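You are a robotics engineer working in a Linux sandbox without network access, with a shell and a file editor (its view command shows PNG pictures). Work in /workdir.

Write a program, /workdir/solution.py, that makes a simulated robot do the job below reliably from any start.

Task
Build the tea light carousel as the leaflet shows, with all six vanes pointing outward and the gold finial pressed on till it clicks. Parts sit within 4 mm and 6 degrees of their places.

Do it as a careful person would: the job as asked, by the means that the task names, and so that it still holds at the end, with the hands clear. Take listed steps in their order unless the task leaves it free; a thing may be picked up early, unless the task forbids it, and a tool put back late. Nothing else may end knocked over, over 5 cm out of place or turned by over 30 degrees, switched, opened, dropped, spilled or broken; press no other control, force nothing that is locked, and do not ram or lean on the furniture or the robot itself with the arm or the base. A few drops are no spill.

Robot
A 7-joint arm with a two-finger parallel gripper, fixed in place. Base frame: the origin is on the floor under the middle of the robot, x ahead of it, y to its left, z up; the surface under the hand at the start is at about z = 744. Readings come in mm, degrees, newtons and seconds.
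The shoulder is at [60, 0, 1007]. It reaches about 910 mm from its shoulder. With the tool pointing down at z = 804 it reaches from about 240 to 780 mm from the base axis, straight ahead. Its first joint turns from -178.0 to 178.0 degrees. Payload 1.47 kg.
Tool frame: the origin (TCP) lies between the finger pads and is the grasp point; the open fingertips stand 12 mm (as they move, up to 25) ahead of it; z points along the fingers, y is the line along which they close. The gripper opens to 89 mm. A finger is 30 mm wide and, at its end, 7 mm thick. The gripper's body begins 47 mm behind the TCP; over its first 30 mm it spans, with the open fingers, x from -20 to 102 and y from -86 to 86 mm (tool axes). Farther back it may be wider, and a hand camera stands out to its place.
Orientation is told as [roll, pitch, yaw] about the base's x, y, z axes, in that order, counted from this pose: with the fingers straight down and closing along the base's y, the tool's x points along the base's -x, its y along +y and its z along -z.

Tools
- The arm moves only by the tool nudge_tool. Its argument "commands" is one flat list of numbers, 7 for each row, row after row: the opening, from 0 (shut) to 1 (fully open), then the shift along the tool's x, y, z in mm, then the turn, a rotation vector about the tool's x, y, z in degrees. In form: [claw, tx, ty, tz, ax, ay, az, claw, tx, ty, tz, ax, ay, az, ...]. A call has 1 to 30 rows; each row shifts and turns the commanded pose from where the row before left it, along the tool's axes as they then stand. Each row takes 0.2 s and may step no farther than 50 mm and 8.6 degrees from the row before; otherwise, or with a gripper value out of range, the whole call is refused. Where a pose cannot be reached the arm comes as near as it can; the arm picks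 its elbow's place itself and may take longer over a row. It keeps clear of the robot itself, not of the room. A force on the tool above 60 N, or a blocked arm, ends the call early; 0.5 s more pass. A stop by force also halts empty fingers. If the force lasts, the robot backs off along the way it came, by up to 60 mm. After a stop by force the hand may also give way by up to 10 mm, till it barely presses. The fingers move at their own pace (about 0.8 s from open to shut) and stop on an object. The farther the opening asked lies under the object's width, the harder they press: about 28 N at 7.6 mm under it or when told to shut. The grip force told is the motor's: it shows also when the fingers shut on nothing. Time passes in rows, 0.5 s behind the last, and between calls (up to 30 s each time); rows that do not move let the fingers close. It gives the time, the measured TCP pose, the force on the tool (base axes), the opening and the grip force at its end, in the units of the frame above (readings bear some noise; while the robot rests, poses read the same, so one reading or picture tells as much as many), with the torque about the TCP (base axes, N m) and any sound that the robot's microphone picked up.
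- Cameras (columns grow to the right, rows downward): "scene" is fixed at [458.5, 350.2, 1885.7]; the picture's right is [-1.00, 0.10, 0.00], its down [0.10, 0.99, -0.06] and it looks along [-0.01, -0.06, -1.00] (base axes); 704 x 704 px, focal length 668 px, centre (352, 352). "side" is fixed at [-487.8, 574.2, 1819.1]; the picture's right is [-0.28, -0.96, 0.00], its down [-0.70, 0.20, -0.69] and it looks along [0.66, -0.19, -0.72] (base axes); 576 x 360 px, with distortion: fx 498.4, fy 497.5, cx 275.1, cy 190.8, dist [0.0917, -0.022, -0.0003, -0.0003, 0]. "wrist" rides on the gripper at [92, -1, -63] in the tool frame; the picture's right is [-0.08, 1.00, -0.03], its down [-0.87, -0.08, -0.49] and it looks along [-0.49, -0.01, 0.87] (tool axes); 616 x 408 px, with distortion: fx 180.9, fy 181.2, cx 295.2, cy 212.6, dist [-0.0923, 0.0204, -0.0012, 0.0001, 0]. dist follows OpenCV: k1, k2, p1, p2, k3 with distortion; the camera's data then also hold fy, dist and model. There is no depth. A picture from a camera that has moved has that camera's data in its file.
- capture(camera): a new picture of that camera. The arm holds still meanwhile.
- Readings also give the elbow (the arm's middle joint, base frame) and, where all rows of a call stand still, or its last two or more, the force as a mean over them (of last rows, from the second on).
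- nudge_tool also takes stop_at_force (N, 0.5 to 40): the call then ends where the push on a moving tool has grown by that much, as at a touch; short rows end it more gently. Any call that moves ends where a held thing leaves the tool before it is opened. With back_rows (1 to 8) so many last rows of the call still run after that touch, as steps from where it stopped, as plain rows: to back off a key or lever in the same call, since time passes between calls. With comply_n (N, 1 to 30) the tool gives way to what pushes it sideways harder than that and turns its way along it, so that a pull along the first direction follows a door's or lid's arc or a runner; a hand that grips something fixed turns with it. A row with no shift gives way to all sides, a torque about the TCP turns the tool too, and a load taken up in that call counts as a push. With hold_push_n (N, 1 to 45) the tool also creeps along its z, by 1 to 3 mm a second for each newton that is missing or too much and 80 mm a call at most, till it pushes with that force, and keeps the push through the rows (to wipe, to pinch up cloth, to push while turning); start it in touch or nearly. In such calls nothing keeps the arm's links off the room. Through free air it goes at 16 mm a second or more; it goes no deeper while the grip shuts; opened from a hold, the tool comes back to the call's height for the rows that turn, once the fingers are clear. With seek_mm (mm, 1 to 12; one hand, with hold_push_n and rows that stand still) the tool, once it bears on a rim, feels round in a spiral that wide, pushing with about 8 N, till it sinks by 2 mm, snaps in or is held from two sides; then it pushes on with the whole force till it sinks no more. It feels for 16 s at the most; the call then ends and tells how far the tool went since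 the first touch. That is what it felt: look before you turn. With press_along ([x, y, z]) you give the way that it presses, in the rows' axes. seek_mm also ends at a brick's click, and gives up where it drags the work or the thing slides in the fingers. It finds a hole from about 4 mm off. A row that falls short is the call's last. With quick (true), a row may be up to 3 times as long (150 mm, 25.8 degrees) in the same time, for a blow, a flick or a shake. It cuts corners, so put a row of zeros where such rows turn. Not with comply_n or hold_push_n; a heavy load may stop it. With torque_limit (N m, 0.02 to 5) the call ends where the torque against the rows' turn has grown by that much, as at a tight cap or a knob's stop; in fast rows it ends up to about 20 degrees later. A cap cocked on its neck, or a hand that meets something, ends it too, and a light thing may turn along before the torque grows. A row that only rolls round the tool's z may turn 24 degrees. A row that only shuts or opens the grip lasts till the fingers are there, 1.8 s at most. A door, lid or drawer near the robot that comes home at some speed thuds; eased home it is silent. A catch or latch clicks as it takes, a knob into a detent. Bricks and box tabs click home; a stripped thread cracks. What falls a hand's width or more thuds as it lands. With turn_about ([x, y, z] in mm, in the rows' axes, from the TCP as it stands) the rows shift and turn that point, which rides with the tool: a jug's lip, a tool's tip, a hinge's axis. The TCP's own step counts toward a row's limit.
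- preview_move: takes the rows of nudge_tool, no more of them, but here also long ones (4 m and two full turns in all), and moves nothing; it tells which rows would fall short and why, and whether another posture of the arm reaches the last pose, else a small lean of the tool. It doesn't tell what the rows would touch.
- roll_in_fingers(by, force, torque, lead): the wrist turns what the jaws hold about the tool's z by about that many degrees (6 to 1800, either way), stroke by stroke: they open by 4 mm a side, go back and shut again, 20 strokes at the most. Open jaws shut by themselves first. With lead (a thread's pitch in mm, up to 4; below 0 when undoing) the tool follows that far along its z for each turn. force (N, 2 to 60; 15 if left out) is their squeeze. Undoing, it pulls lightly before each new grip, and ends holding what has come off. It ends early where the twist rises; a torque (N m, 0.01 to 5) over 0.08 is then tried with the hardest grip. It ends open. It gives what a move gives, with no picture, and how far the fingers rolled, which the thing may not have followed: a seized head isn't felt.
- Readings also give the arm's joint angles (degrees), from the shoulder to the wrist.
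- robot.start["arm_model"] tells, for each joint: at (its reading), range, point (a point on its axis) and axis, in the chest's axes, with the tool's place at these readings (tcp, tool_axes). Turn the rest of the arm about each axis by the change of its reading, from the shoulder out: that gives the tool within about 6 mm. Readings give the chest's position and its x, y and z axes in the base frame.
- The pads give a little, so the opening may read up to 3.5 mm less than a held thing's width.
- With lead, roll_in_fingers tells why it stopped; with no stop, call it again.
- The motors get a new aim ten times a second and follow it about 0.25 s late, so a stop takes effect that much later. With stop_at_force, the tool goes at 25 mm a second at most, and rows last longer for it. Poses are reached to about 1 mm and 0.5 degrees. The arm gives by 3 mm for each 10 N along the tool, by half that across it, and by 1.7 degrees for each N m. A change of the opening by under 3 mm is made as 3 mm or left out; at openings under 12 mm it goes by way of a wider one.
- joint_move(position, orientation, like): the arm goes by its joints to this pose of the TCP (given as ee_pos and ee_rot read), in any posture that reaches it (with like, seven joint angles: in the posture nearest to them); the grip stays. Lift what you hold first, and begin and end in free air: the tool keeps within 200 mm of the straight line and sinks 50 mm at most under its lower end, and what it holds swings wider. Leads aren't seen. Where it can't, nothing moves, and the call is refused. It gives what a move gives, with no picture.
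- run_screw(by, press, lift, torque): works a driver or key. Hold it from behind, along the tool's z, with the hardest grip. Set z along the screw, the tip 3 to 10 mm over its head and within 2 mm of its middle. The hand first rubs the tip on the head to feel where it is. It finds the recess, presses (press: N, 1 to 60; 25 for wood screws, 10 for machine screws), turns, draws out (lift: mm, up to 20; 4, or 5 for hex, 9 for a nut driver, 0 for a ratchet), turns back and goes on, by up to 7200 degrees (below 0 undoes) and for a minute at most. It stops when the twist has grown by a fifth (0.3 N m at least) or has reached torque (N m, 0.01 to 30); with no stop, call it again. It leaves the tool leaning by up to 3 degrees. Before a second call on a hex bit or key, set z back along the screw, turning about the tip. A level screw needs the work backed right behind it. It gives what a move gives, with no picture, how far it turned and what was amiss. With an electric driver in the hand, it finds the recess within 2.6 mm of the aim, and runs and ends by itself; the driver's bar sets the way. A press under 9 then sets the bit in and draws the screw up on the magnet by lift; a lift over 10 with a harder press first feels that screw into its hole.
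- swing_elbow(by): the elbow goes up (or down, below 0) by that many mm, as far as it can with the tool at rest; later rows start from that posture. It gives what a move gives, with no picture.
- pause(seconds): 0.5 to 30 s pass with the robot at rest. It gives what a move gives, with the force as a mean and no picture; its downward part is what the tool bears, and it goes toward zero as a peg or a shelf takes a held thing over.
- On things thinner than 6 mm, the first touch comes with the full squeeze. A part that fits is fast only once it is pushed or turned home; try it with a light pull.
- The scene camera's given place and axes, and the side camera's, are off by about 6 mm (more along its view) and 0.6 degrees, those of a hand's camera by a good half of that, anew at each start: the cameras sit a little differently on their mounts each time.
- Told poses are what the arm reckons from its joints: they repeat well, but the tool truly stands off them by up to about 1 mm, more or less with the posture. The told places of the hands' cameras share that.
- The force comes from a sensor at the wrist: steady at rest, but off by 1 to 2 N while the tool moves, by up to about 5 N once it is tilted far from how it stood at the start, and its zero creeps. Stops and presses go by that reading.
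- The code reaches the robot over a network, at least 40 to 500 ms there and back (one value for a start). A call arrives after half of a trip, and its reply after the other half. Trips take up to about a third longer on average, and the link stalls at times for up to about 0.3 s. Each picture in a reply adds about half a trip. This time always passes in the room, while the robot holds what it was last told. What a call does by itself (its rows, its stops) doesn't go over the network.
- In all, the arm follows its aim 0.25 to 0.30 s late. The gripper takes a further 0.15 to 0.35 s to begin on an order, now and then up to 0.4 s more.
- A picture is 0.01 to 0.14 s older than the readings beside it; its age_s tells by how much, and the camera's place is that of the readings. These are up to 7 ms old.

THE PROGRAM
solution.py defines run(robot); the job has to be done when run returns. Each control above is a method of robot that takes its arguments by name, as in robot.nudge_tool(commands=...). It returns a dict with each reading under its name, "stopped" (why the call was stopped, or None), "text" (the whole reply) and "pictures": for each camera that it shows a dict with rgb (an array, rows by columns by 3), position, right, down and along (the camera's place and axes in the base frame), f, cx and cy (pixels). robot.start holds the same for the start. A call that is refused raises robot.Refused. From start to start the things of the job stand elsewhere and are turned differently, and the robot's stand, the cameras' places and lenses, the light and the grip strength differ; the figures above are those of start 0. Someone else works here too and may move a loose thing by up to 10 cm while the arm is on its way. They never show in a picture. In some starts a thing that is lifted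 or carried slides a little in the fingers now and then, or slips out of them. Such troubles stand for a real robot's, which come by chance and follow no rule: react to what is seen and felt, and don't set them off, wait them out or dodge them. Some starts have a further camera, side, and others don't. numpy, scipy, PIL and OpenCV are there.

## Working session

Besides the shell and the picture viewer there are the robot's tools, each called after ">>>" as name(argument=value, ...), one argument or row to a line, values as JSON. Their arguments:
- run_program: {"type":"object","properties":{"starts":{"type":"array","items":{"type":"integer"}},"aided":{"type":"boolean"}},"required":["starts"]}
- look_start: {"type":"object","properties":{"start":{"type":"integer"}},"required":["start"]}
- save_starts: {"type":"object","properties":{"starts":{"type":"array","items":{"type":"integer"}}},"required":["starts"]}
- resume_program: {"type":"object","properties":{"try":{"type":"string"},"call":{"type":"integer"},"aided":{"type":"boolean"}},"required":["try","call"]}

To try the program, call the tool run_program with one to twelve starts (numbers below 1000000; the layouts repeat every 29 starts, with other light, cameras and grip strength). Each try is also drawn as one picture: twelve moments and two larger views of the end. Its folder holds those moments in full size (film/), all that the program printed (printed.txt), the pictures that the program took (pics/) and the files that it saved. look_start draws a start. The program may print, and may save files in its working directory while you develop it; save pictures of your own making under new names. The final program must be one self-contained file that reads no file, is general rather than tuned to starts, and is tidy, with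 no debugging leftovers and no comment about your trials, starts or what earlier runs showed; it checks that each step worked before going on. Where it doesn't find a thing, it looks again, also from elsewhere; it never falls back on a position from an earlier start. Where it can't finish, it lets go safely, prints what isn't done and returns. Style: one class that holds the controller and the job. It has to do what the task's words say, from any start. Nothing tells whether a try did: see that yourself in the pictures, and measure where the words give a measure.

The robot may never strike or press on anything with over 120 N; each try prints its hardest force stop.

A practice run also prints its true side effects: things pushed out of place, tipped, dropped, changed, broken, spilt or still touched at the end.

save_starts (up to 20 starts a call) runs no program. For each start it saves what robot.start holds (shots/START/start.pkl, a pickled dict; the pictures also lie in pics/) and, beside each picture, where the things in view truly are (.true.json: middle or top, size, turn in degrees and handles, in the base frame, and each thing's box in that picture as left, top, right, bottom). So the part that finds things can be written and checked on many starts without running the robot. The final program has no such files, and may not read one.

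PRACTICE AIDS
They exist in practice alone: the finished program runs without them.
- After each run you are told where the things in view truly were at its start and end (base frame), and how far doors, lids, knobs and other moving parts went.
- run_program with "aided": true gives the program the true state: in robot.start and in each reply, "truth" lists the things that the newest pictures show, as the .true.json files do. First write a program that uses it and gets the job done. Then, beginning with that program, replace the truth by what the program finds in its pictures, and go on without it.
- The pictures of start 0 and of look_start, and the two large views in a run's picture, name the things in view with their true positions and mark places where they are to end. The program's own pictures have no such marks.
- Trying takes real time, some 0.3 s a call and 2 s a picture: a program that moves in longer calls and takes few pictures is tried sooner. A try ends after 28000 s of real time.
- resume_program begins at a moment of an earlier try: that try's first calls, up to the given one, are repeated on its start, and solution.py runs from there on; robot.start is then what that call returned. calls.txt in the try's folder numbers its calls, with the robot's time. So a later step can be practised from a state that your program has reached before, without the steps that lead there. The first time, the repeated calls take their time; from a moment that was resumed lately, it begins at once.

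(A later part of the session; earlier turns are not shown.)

View /workdir/v/leaf.png

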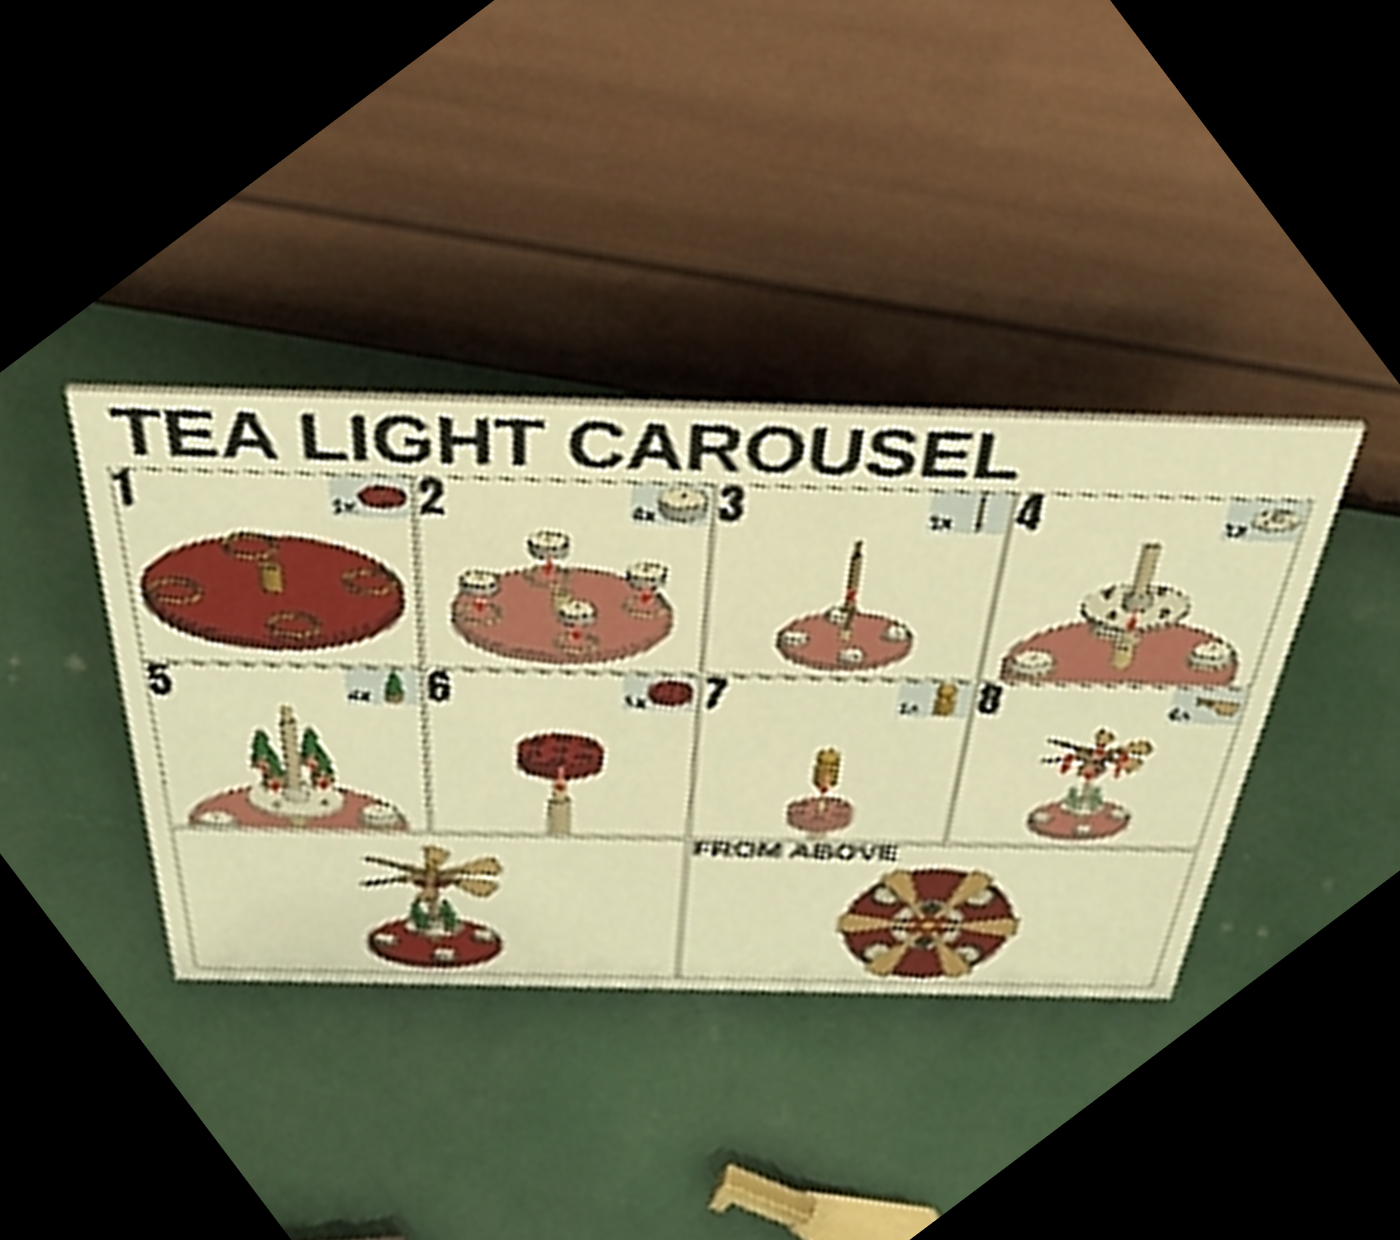

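View /workdir/v/m0.png

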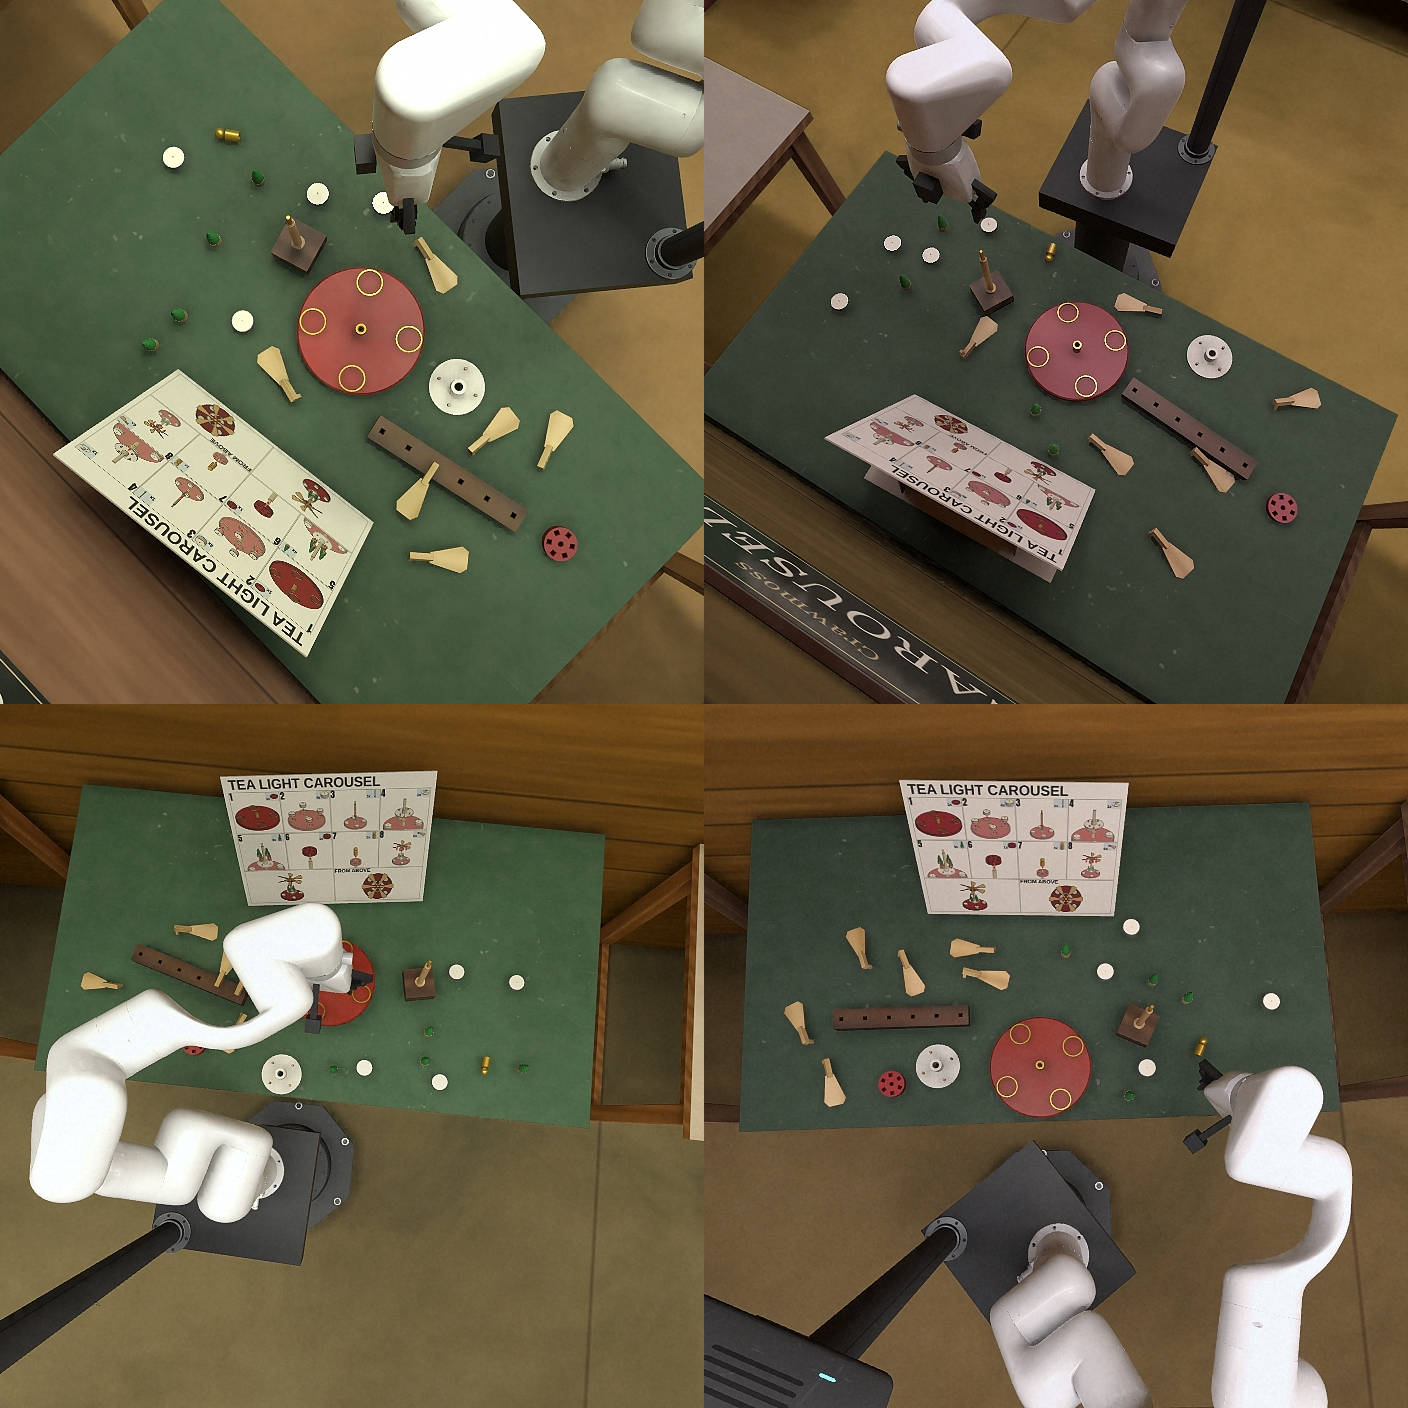

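View /workdir/v/m1.png

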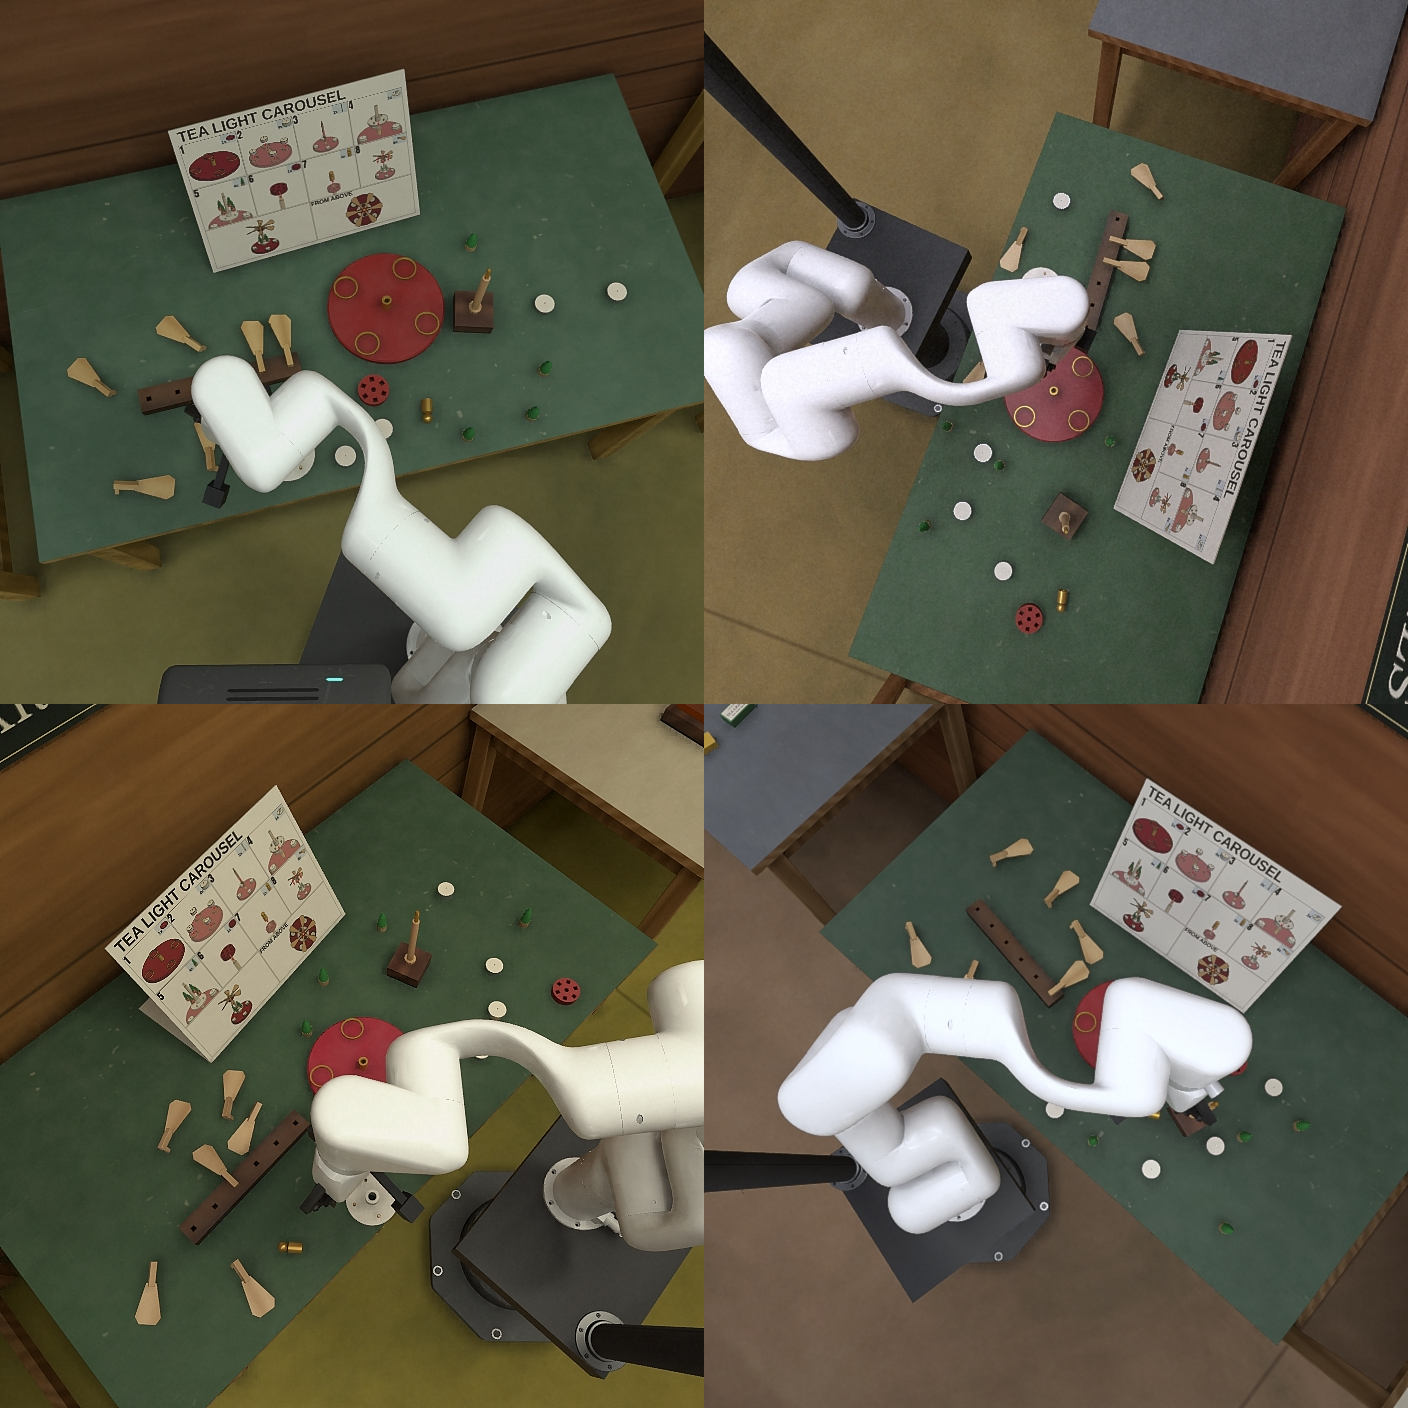

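View /workdir/v/m2.png

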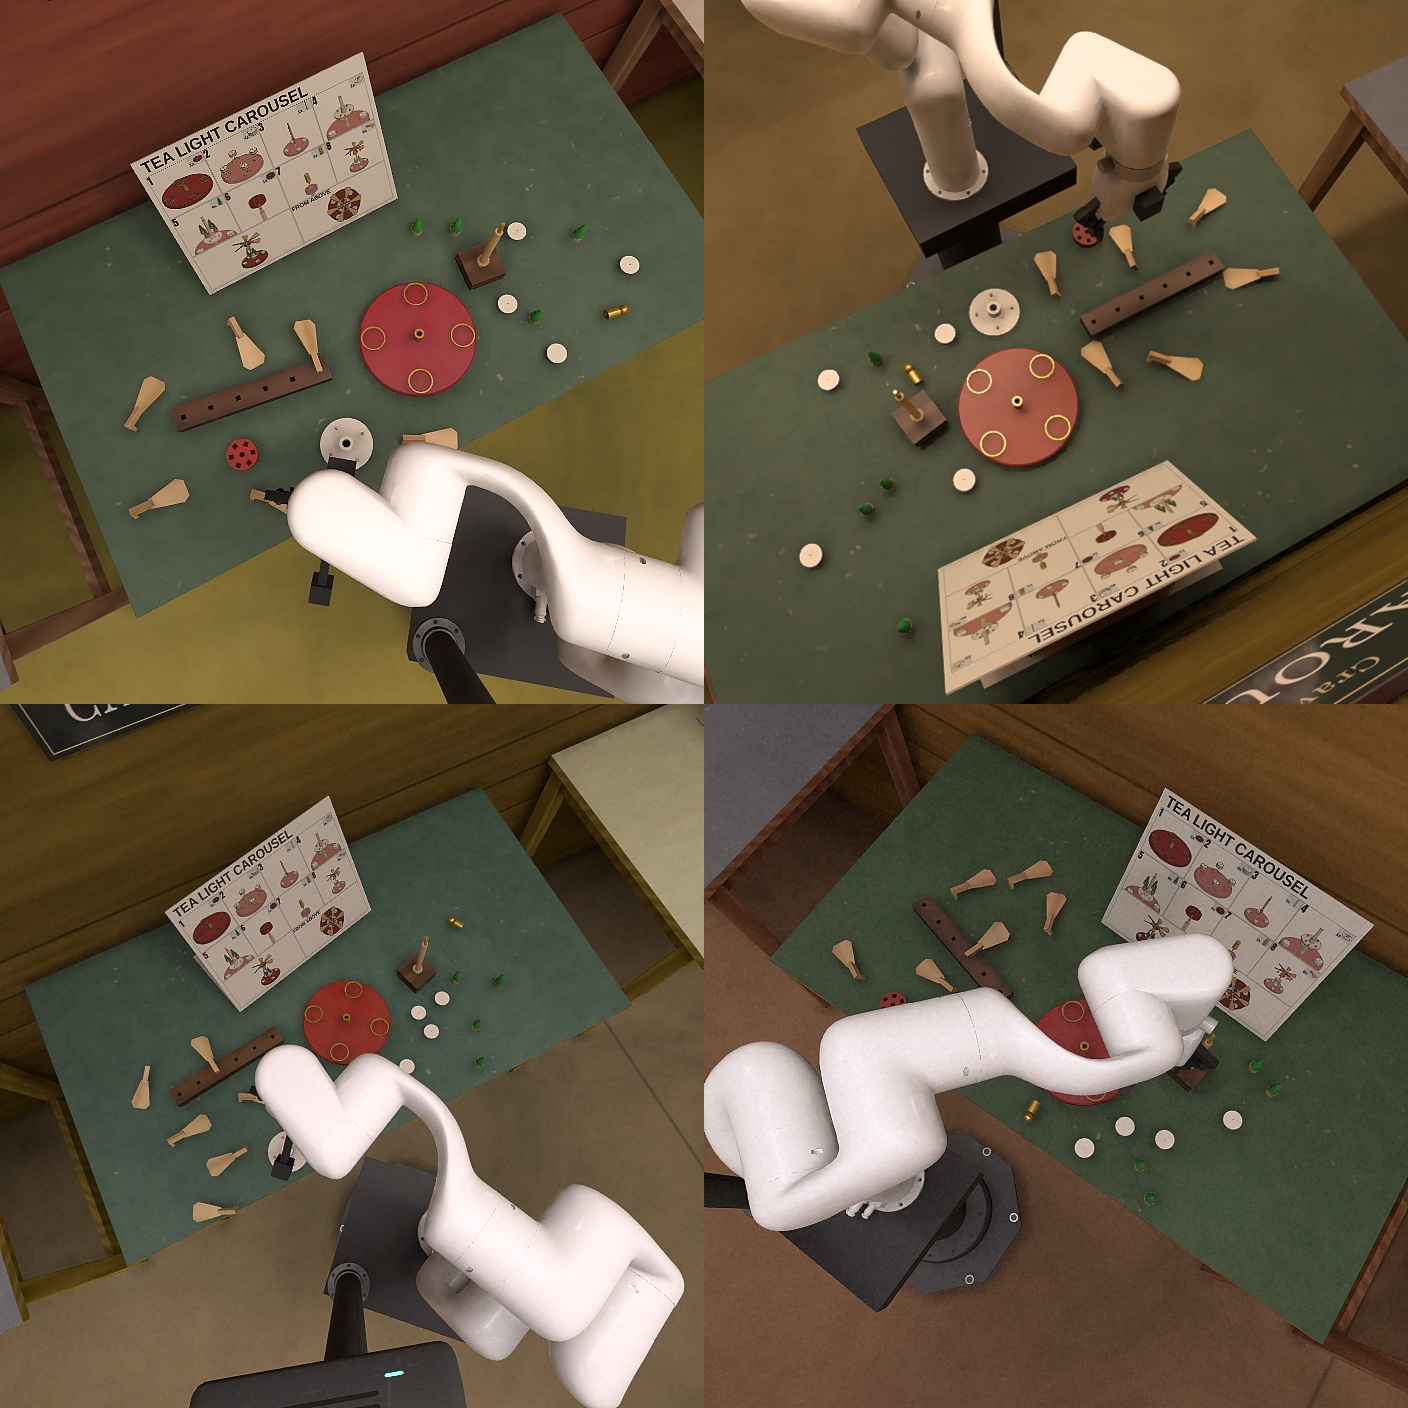

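View /workdir/v/m3.png

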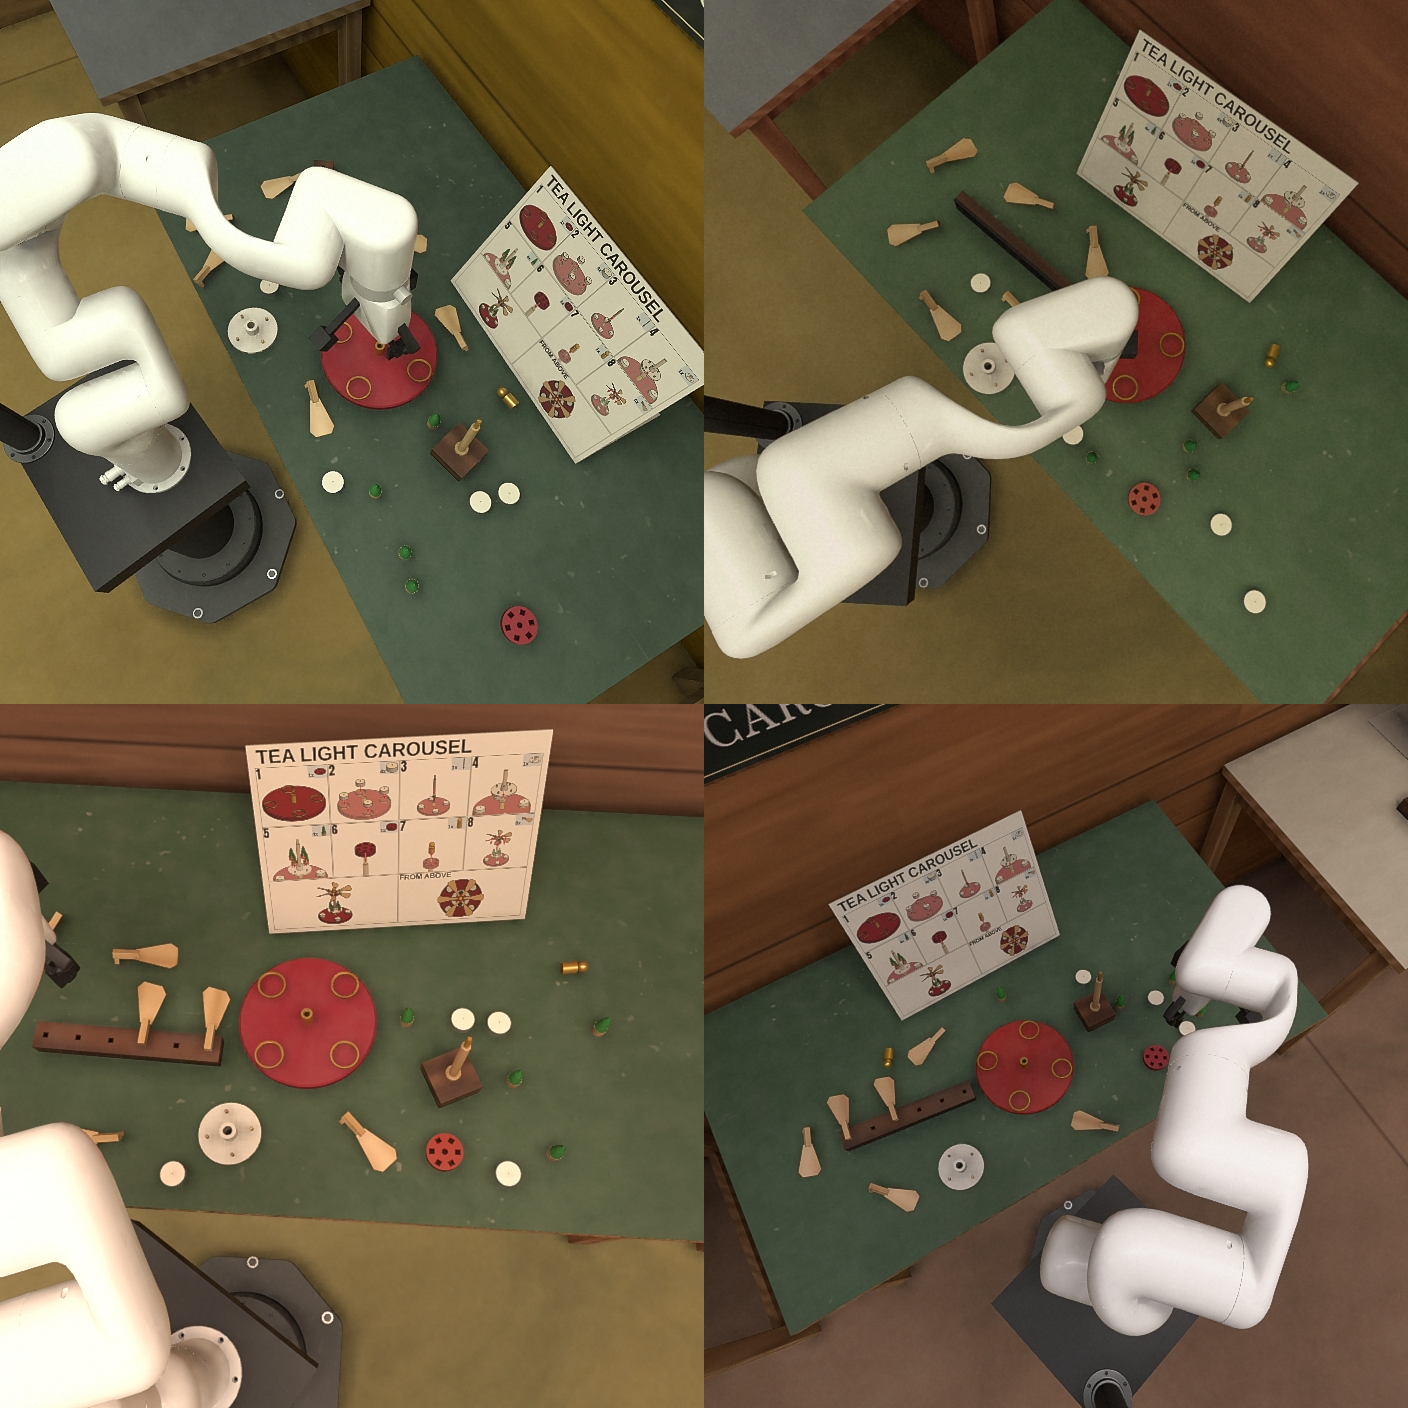

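View /workdir/v/m4.png

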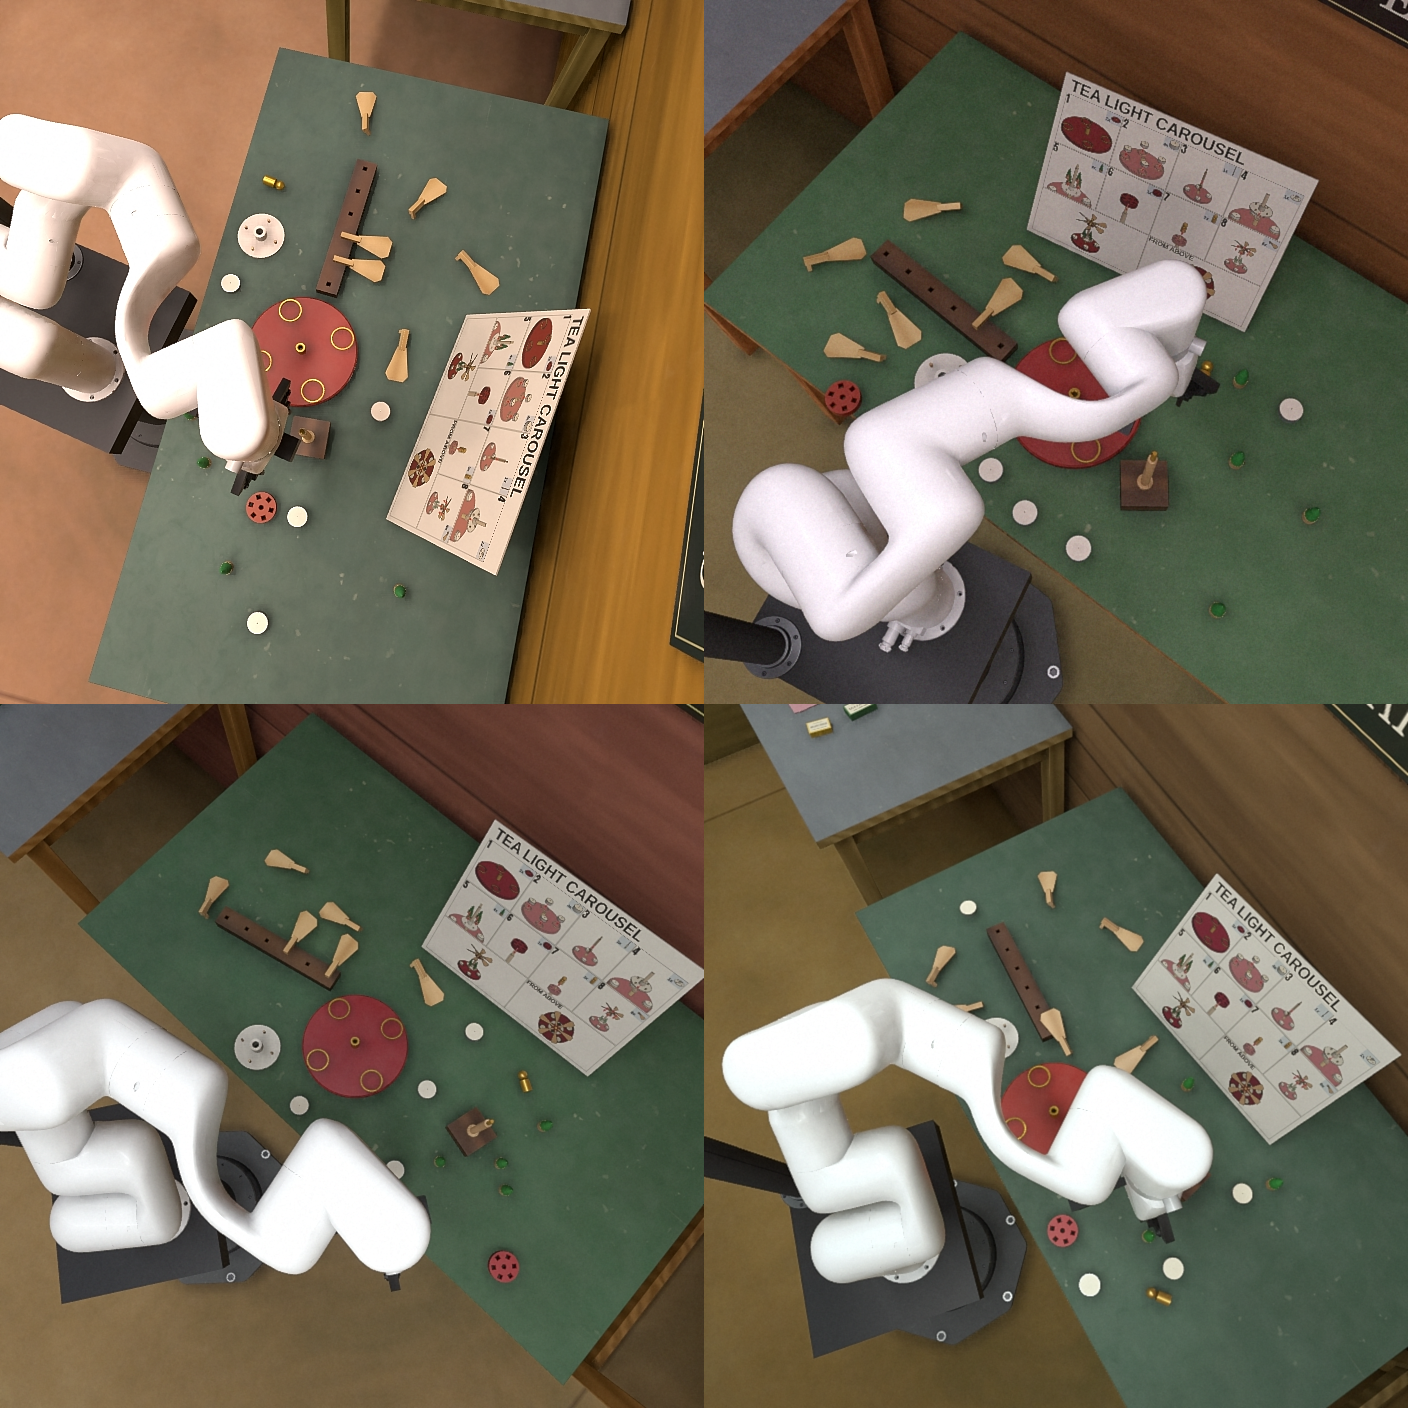

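```bash
cd /workdir; python3 - <<'E'
import pickle, json, numpy as np, collections
for i in range(20):
    T={}
    for c in ['scene','wrist','side']:
        for t in json.load(open(f'shots/{i}/pics/000_{c}.true.json'))['things']:
            T[(t['name'],tuple(t['centre']))]=t
    d=collections.defaultdict(list)
    for (n,c),t in T.items(): d[n].append(t)
    print(i,'; '.join(f"{n.split()[-1]} x{len(v)} {[int(a) for a in v[0]['size']]} t{[t['tilt'] for t in v] if any(t['tilt'] for t in v) else ''}" for n,v in sorted(d.items())), 'r',int(min(np.hypot(*t['centre'][:2]) for t in T.values())),int(max(np.hypot(t['centre'][0]-60,t['centre'][1]) for t in T.values())), d['carousel base'][0]['centre'] if d['carousel base'] else None)
E
```

```text
0 base x1 [216, 216, 48] t; spindle x1 [23, 23, 198] t; tree x4 [21, 21, 56] t; light x4 [37, 37, 15] t; turntable x1 [95, 95, 27] t; hub x1 [55, 56, 15] t; vane x4 [102, 40, 31] t[30, 30, 30, 2] r 383 777 [442.0, 252.0, 768.0]
1 base x1 [220, 220, 49] t; spindle x1 [24, 24, 201] t; tree x4 [22, 22, 57] t; light x4 [37, 37, 16] t; turntable x1 [96, 96, 27] t; hub x1 [56, 57, 16] t; vane x4 [104, 41, 31] t[30, 30, 30, 30] r 354 827 [492.0, 111.0, 767.0]
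2 base x1 [212, 212, 47] t; spindle x1 [23, 23, 194] t; tree x4 [21, 21, 55] t; light x4 [36, 36, 15] t; turntable x1 [93, 93, 26] t; hub x1 [54, 55, 15] t; vane x4 [100, 39, 30] t[40, 30, 30, 30] r 286 744 [518.0, -104.0, 768.0]
3 base x1 [218, 218, 49] t; spindle x1 [23, 23, 200] t; tree x4 [21, 21, 56] t; light x4 [37, 37, 16] t; turntable x1 [95, 95, 27] t; hub x1 [56, 56, 16] t; vane x4 [103, 41, 31] t[30, 30, 30, 40] r 416 790 [273.0, 329.0, 755.0]
4 base x1 [221, 221, 49] t; spindle x1 [24, 24, 202] t; tree x4 [22, 22, 57] t; light x4 [38, 38, 16] t; turntable x1 [97, 97, 28] t; hub x1 [56, 57, 16] t; vane x4 [104, 41, 31] t[30, 40, 30, 30] r 402 782 [595.0, 297.0, 755.0]
5 base x1 [220, 220, 49] t; spindle x1 [24, 24, 202] t; tree x4 [22, 22, 57] t; light x4 [37, 37, 16] t; turntable x1 [96, 96, 28] t; hub x1 [56, 57, 16] t; vane x4 [104, 41, 31] t[30, 2, 2, 30] r 342 728 [479.0, 1.0, 762.0]
6 base x1 [209, 209, 47] t; spindle x1 [22, 22, 191] t; tree x4 [21, 21, 54] t; light x4 [35, 35, 15] t; turntable x1 [91, 91, 26] t; hub x1 [53, 54, 15] t; vane x4 [98, 39, 30] t[30, 30, 2, 30] r 365 747 [495.0, 78.0, 764.0]
7 base x1 [218, 218, 49] t; spindle x1 [23, 23, 200] t; tree x4 [21, 21, 57] t; light x4 [37, 37, 16] t; turntable x1 [96, 96, 27] t; hub x1 [56, 56, 16] t; vane x4 [103, 41, 31] t[30, 30, 30, 30] r 319 766 [542.0, 69.0, 771.0]
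8 base x1 [222, 222, 49] t; spindle x1 [24, 24, 203] t; tree x4 [22, 22, 57] t; light x4 [38, 38, 16] t; turntable x1 [97, 97, 28] t; hub x1 [56, 57, 16] t; vane x4 [104, 41, 32] t[30, 30, 30, 30] r 434 782 [424.0, 284.0, 756.0]
9 base x1 [210, 210, 47] t; spindle x1 [23, 23, 192] t; tree x4 [21, 21, 54] t; light x4 [36, 36, 15] t; turntable x1 [92, 92, 26] t; hub x1 [53, 54, 15] t; vane x4 [99, 39, 30] t[30, 30, 30, 30] r 338 824 [532.0, -116.0, 754.0]
10 base x1 [209, 209, 47] t; spindle x1 [22, 22, 191] t; tree x4 [21, 21, 54] t; light x4 [35, 35, 15] t; turntable x1 [91, 91, 26] t; hub x1 [53, 54, 15] t; vane x4 [98, 39, 30] t[30, 30, 2, 30] r 365 756 [447.0, 351.0, 763.0]
11 base x1 [218, 218, 49] t; spindle x1 [23, 23, 200] t; tree x4 [21, 21, 56] t; light x4 [37, 37, 16] t; turntable x1 [95, 95, 27] t; hub x1 [56, 56, 16] t; vane x4 [103, 41, 31] t[30, 30, 30, 2] r 352 747 [469.0, -152.0, 758.0]
12 base x1 [219, 219, 49] t; spindle x1 [23, 23, 200] t; tree x4 [21, 21, 57] t; light x4 [37, 37, 16] t; turntable x1 [96, 96, 27] t; hub x1 [56, 57, 16] t; vane x4 [103, 41, 31] t[40, 30, 30, 30] r 352 673 [497.0, -88.0, 764.0]
13 base x1 [220, 220, 49] t; spindle x1 [24, 24, 201] t; tree x4 [22, 22, 57] t; light x4 [37, 37, 16] t; turntable x1 [96, 96, 27] t; hub x1 [56, 57, 16] t; vane x4 [104, 41, 31] t[30, 30, 30, 30] r 406 823 [531.0, 353.0, 771.0]
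14 base x1 [214, 214, 48] t; spindle x1 [23, 23, 196] t; tree x4 [21, 21, 55] t; light x4 [36, 36, 15] t; turntable x1 [94, 94, 27] t; hub x1 [54, 55, 15] t; vane x4 [101, 40, 30] t[30, 30, 30, 2] r 320 782 [557.0, 183.0, 768.0]
15 base x1 [213, 213, 48] t; spindle x1 [23, 23, 195] t; tree x4 [21, 21, 55] t; light x4 [36, 36, 15] t; turntable x1 [93, 93, 27] t; hub x1 [54, 55, 15] t; vane x4 [100, 40, 30] t[2, 40, 2, 30] r 403 649 [458.0, -161.0, 768.0]
16 base x1 [214, 214, 48] t; spindle x1 [23, 23, 196] t; tree x4 [21, 21, 56] t; light x4 [36, 36, 15] t; turntable x1 [94, 94, 27] t; hub x1 [55, 55, 15] t; vane x4 [101, 40, 31] t[30, 30, 30, 2] r 276 773 [419.0, 192.0, 768.0]
17 base x1 [225, 225, 50] t; spindle x1 [24, 24, 206] t; tree x4 [22, 22, 58] t; light x4 [38, 38, 16] t; turntable x1 [98, 98, 28] t; hub x1 [57, 58, 16] t; vane x4 [106, 42, 32] t[30, 30, 30, 30] r 253 675 [439.0, -73.0, 762.0]
18 base x1 [209, 209, 47] t; spindle x1 [22, 22, 191] t; tree x4 [21, 21, 54] t; light x4 [35, 35, 15] t; turntable x1 [91, 91, 26] t; hub x1 [53, 54, 15] t; vane x4 [98, 39, 30] t[30, 30, 30, 2] r 383 753 [489.0, 231.0, 766.0]
19 base x1 [214, 214, 48] t; spindle x1 [23, 23, 196] t; tree x4 [21, 21, 55] t; light x4 [36, 36, 15] t; turntable x1 [94, 94, 27] t; hub x1 [55, 55, 15] t; vane x4 [101, 40, 31] t[40, 30, 30, 30] r 346 816 [393.0, 145.0, 772.0]
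```

```bash
cd /workdir; mkdir -p dev; cat > dev/base.py <<'E'
import numpy as np, cv2, json, pickle
from scipy.spatial.transform import Rotation as Rot
R0=np.diag([-1.,1,-1])
def rx(a): return Rot.from_euler('x',a,degrees=True).as_matrix()
def ry(a): return Rot.from_euler('y',a,degrees=True).as_matrix()
def rz(a): return Rot.from_euler('z',a,degrees=True).as_matrix()
def hand(az,lean=0,side=0):
    "camera side (+x of tool) toward azimuth az; lean>0 lowers the camera"
    return rz(az+180)@R0@ry(-lean)@rx(side)
class B:
    def __init__(s,robot):
        s.r=robot; s.take(robot.start); s.cp=s.p.copy(); s.cR=s.R.copy(); s.claw=min(1,s.last['gripper_width']/88.8); s.shots=[]
        if s.last['grip_force']>3: s.claw=0
    def take(s,d):
        s.last=d; s.p=np.array(d['ee_pos'],float); s.R=Rot.from_euler('xyz',d['ee_rot'],degrees=True).as_matrix()@R0
    def rows(s,p,R,step=40,ang=8,claw=None):
        if claw is not None: s.claw=claw
        p=np.array(p,float); rv=Rot.from_matrix(s.cR.T@R).as_rotvec(degrees=True)
        n=max(1,int(np.ceil(max(np.linalg.norm(p-s.cp)/step,np.linalg.norm(rv)/ang))))
        out=[];d=(p-s.cp)/n;dR=Rot.from_rotvec(rv/n,degrees=True).as_matrix();Rc=s.cR
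        for i in range(n):
            out.append([s.claw,*(Rc.T@d),*(rv/n)]);Rc=Rc@dR
        s.cp=p;s.cR=R
        return out
    def go(s,p=None,R=None,step=40,ang=8,claw=None,v=False,**k):
        rows=s.rows(s.cp if p is None else p,s.cR if R is None else R,step,ang,claw)
        for i in range(0,len(rows),30):
            d=s.r.nudge_tool(commands=[float(x) for r in rows[i:i+30] for x in r],**k); s.take(d)
        e=Rot.from_matrix(s.R@s.cR.T).as_rotvec(degrees=True)
        print('go',s.cp.round(1),'err',(s.p-s.cp).round(1),e.round(1),d['stopped'],d['joint angles'],d['ft_force'],d['gripper_width'],list(d.get('pictures',{})))
        if v: print(d['text'])
        return d
    def shot(s,name,cam='wrist'):
        d=s.r.capture(camera=cam); s.shots.append((name,d)); 
        pickle.dump(s.shots,open('shots.pkl','wb'))
        return d
E
cat dev/base.py > solution.py; cat >> solution.py <<'E'
def run(robot):
    b=B(robot)
    print(robot.start.keys())
    b.go([400,200,1060],hand(120),v=True)
    d=b.shot('a'); print(d['text'], d.keys())
    print(robot.preview_move(commands=[1,0,0,100,0,0,0, 1,0,0,0,0,0,170, 1,0,0,0,0,0,170])['text'])
    # vane at 139,469
    for az,lean,off,z in [(120,0,30,790),(120,25,30,790),(30,25,30,790),(30,0,30,790),(30,-30,10,800),(-30,25,30,790)]:
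        c=np.array([139,469,z])-off*np.array([np.cos(np.radians(az)),np.sin(np.radians(az)),0])
        if b.cp[2]>1000: b.go([c[0],c[1],1000],hand(az))
        b.go(c,hand(az,lean)); d=b.shot('vane'); print([t for t in d['truth'] if 'vane' in t['name']] if 0 else '')
    for nm,c0 in [('hub',[148,638,790]),('rack',[371,523,810]),('tt',[290,362,795]),('base',[442,252,815])]:
      for az,lean in [(90,0),(90,25)]:
        c=np.array(c0)-45*np.array([np.cos(np.radians(az)),np.sin(np.radians(az)),0])
        if lean==0:b.go(b.cp+[0,0,40]);b.go(c+[0,0,40],hand(az))
        b.go(c,hand(az,lean)); b.shot(nm)
    b.go([442,252,1010],hand(0))
    b.go([480,98,1000],hand(0)); b.shot('sp')
    b.go([470,98,975],hand(0,20)); b.shot('sp')
    b.go([600,-100,1010],hand(-30))
    for nm,c0 in [('tree',[592,-26,820]),('fin',[640,-105,785])]:
      for az,lean in [(-30,0),(-30,25)]:
        c=np.array(c0)-45*np.array([np.cos(np.radians(az)),np.sin(np.radians(az)),0])
        b.go(c,hand(az,lean)); d=b.shot(nm)
    print(d['truth'])
    b.go([600,-100,1050],hand(-30))
    b.go([520,380,1050],hand(45,-90))
    b.shot('leaf'); b.shot('side','side'); b.shot('scene','scene')
    b.go([600,440,920],hand(45,-80)); b.shot('leaf')
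    b.shot('side','side'); b.shot('scene','scene')
E
```

```text
(no output)
```

>>> run_program(
  starts=[0],
  aided=true,
)

```text
start 0: the program ran to its end; ended at 80 s after 63 calls; force stops 0; side effects: none; picture: runs/002_start0/film.png
truly, at the start (base frame, mm): carousel base middle [442.0, 252.0, 768.0], turned -61.0 degrees; tea light middle [382.0, 38.0, 752.0], turned -78.0 degrees; tea light middle [493.0, 11.0, 752.0], turned -113.0 degrees; tea light middle [734.0, -77.0, 752.0], turned -41.0 degrees; tea light middle [640.0, 216.0, 752.0], turned -46.0 degrees; carousel spindle middle [532.0, 98.0, 849.0], turned -13.0 degrees; turntable middle [290.0, 362.0, 758.0], turned -31.0 degrees; fir tree middle [746.0, 195.0, 772.0], turned -70.0 degrees; fir tree middle [799.0, 241.0, 772.0], turned 22.0 degrees; fir tree middle [677.0, 71.0, 772.0], turned -96.0 degrees; fir tree middle [592.0, -26.0, 772.0], turned -133.0 degrees; vane hub middle [148.0, 638.0, 752.0], turned 43.0 degrees; wooden vane middle [239.0, 446.0, 751.0], turned -147.0 degrees; wooden vane middle [139.0, 469.0, 751.0], turned -124.0 degrees; wooden vane middle [584.0, 313.0, 751.0], turned -63.0 degrees; wooden vane middle [371.0, 523.0, 770.0], turned 52.0 degrees
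truly, at the end (base frame, mm): carousel base middle [442.0, 252.0, 768.0], turned -61.0 degrees; tea light middle [382.0, 38.0, 752.0], turned -78.0 degrees; tea light middle [493.0, 11.0, 752.0], turned -113.0 degrees; tea light middle [734.0, -77.0, 752.0], turned -41.0 degrees; tea light middle [640.0, 216.0, 752.0], turned -46.0 degrees; carousel spindle middle [532.0, 98.0, 849.0], turned -13.0 degrees; turntable middle [290.0, 362.0, 758.0], turned -31.0 degrees; fir tree middle [746.0, 195.0, 772.0], turned -70.0 degrees; fir tree middle [799.0, 241.0, 772.0], turned 22.0 degrees; fir tree middle [677.0, 71.0, 772.0], turned -96.0 degrees; fir tree middle [592.0, -26.0, 772.0], turned -133.0 degrees; vane hub middle [148.0, 638.0, 752.0], turned 43.0 degrees; wooden vane middle [239.0, 446.0, 751.0], turned -147.0 degrees; wooden vane middle [139.0, 469.0, 751.0], turned -124.0 degrees; wooden vane middle [584.0, 313.0, 751.0], turned -63.0 degrees; wooden vane middle [371.0, 523.0, 770.0], turned 52.0 degrees
'tea light', 'centre': [382.0, 38.0, 752.0], 'size': [37.0, 37.0, 15.0], 'yaw': -78.0, 'tilt': 0, 'foot_top_z': [744.0, 760.0]}, {'name': 'tea light', 'centre': [493.0, 11.0, 752.0], 'size': [37.0, 37.0, 15.0], 'yaw': -113.0, 'tilt': 0, 'foot_top_z': [744.0, 760.0]}, {'name': 'tea light', 'centre': [734.0, -77.0, 752.0], 'size': [37.0, 37.0, 15.0], 'yaw': -41.0, 'tilt': 0, 'foot_top_z': [744.0, 760.0]}, {'name': 'tea light', 'centre': [640.0, 216.0, 752.0], 'size': [37.0, 37.0, 15.0], 'yaw': -46.0, 'tilt': 0, 'foot_top_z': [744.0, 760.0]}, {'name': 'carousel spindle', 'centre': [532.0, 98.0, 849.0], 'size': [23.0, 23.0, 198.0], 'yaw': -13.0, 'tilt': 0, 'foot_top_z': [750.0, 948.0]}, {'name': 'turntable', 'centre': [290.0, 362.0, 758.0], 'size': [95.0, 95.0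, 27.0], 'yaw': -31.0, 'tilt': 0, 'foot_top_z': [744.0, 771.0]}, {'name': 'fir tree', 'centre': [746.0, 195.0, 772.0], 'size': [21.0, 21.0, 56.0], 'yaw': -70.0, 'tilt': 0, 'foot_top_z': [744.0, 800.0]}, {'name': 'fir tree', 'centre': [799.0, 241.0, 772.0], 'size': [21.0, 21.0, 56.0], 'yaw': 22.0, 'tilt': 0, 'foot_top_z': [744.0, 800.0]}, {'name': 'fir tree', 'centre': [677.0, 71.0, 772.0], 'size': [21.0, 21.0, 56.0], 'yaw': -96.0, 'tilt': 0, 'foot_top_z': [744.0, 800.0]}, {'name': 'fir tree', 'centre': [592.0, -26.0, 772.0], 'size': [21.0, 21.0, 56.0], 'yaw': -133.0, 'tilt': 0, 'foot_top_z': [744.0, 800.0]}, {'name': 'vane hub', 'centre': [148.0, 638.0, 752.0], 'size': [55.0, 56.0, 15.0], 'yaw': 43.0, 'tilt': 0, 'foot_top_z': [744.0, 760.0]}, {'name': 'wooden vane', 'centre': [239.0, 446.0, 751.0], 'size': [102.0, 40.0, 31.0], 'yaw': -147.0, 'tilt': 30, 'foot_top_z': [719.0, 783.0]}, {'name': 'wooden vane', 'centre': [139.0, 469.0, 751.0], 'size': [102.0, 40.0, 31.0], 'yaw': -124.0, 'tilt': 30, 'foot_top_z': [719.0, 783.0]}, {'name': 'wooden vane', 'centre': [584.0, 313.0, 751.0], 'size': [102.0, 40.0, 31.0], 'yaw': -63.0, 'tilt': 30, 'foot_top_z': [719.0, 783.0]}, {'name': 'wooden vane', 'centre': [371.0, 523.0, 770.0], 'size': [102.0, 40.0, 31.0], 'yaw': 52.0, 'tilt': 2, 'foot_top_z': [753.0, 788.0]}]
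go [ 600. -100. 1050.] err [0.4 0.3 0.2] [-0.1 -0.   0.2] None [27.0, 18.9, -45.9, 85.3, 13.4, 81.5, 10.5] [-0.2, 0.4, 0.5] 88.8 []
go [ 520.  380. 1050.] err [-0.7  0.8  0.8] [ 0.  -0.  -0.2] None [51.4, 21.6, -18.4, 137.0, -11.3, -69.3, 11.0] [-0.7, -0.8, -1.0] 88.8 []
go [600. 440. 920.] err [-0.4  0.5  1.2] [-0.   0.   0.1] None [47.4, 46.2, -16.0, 112.6, -12.3, -60.1, 16.2] [-1.0, -0.6, -0.9] 88.8 []
```

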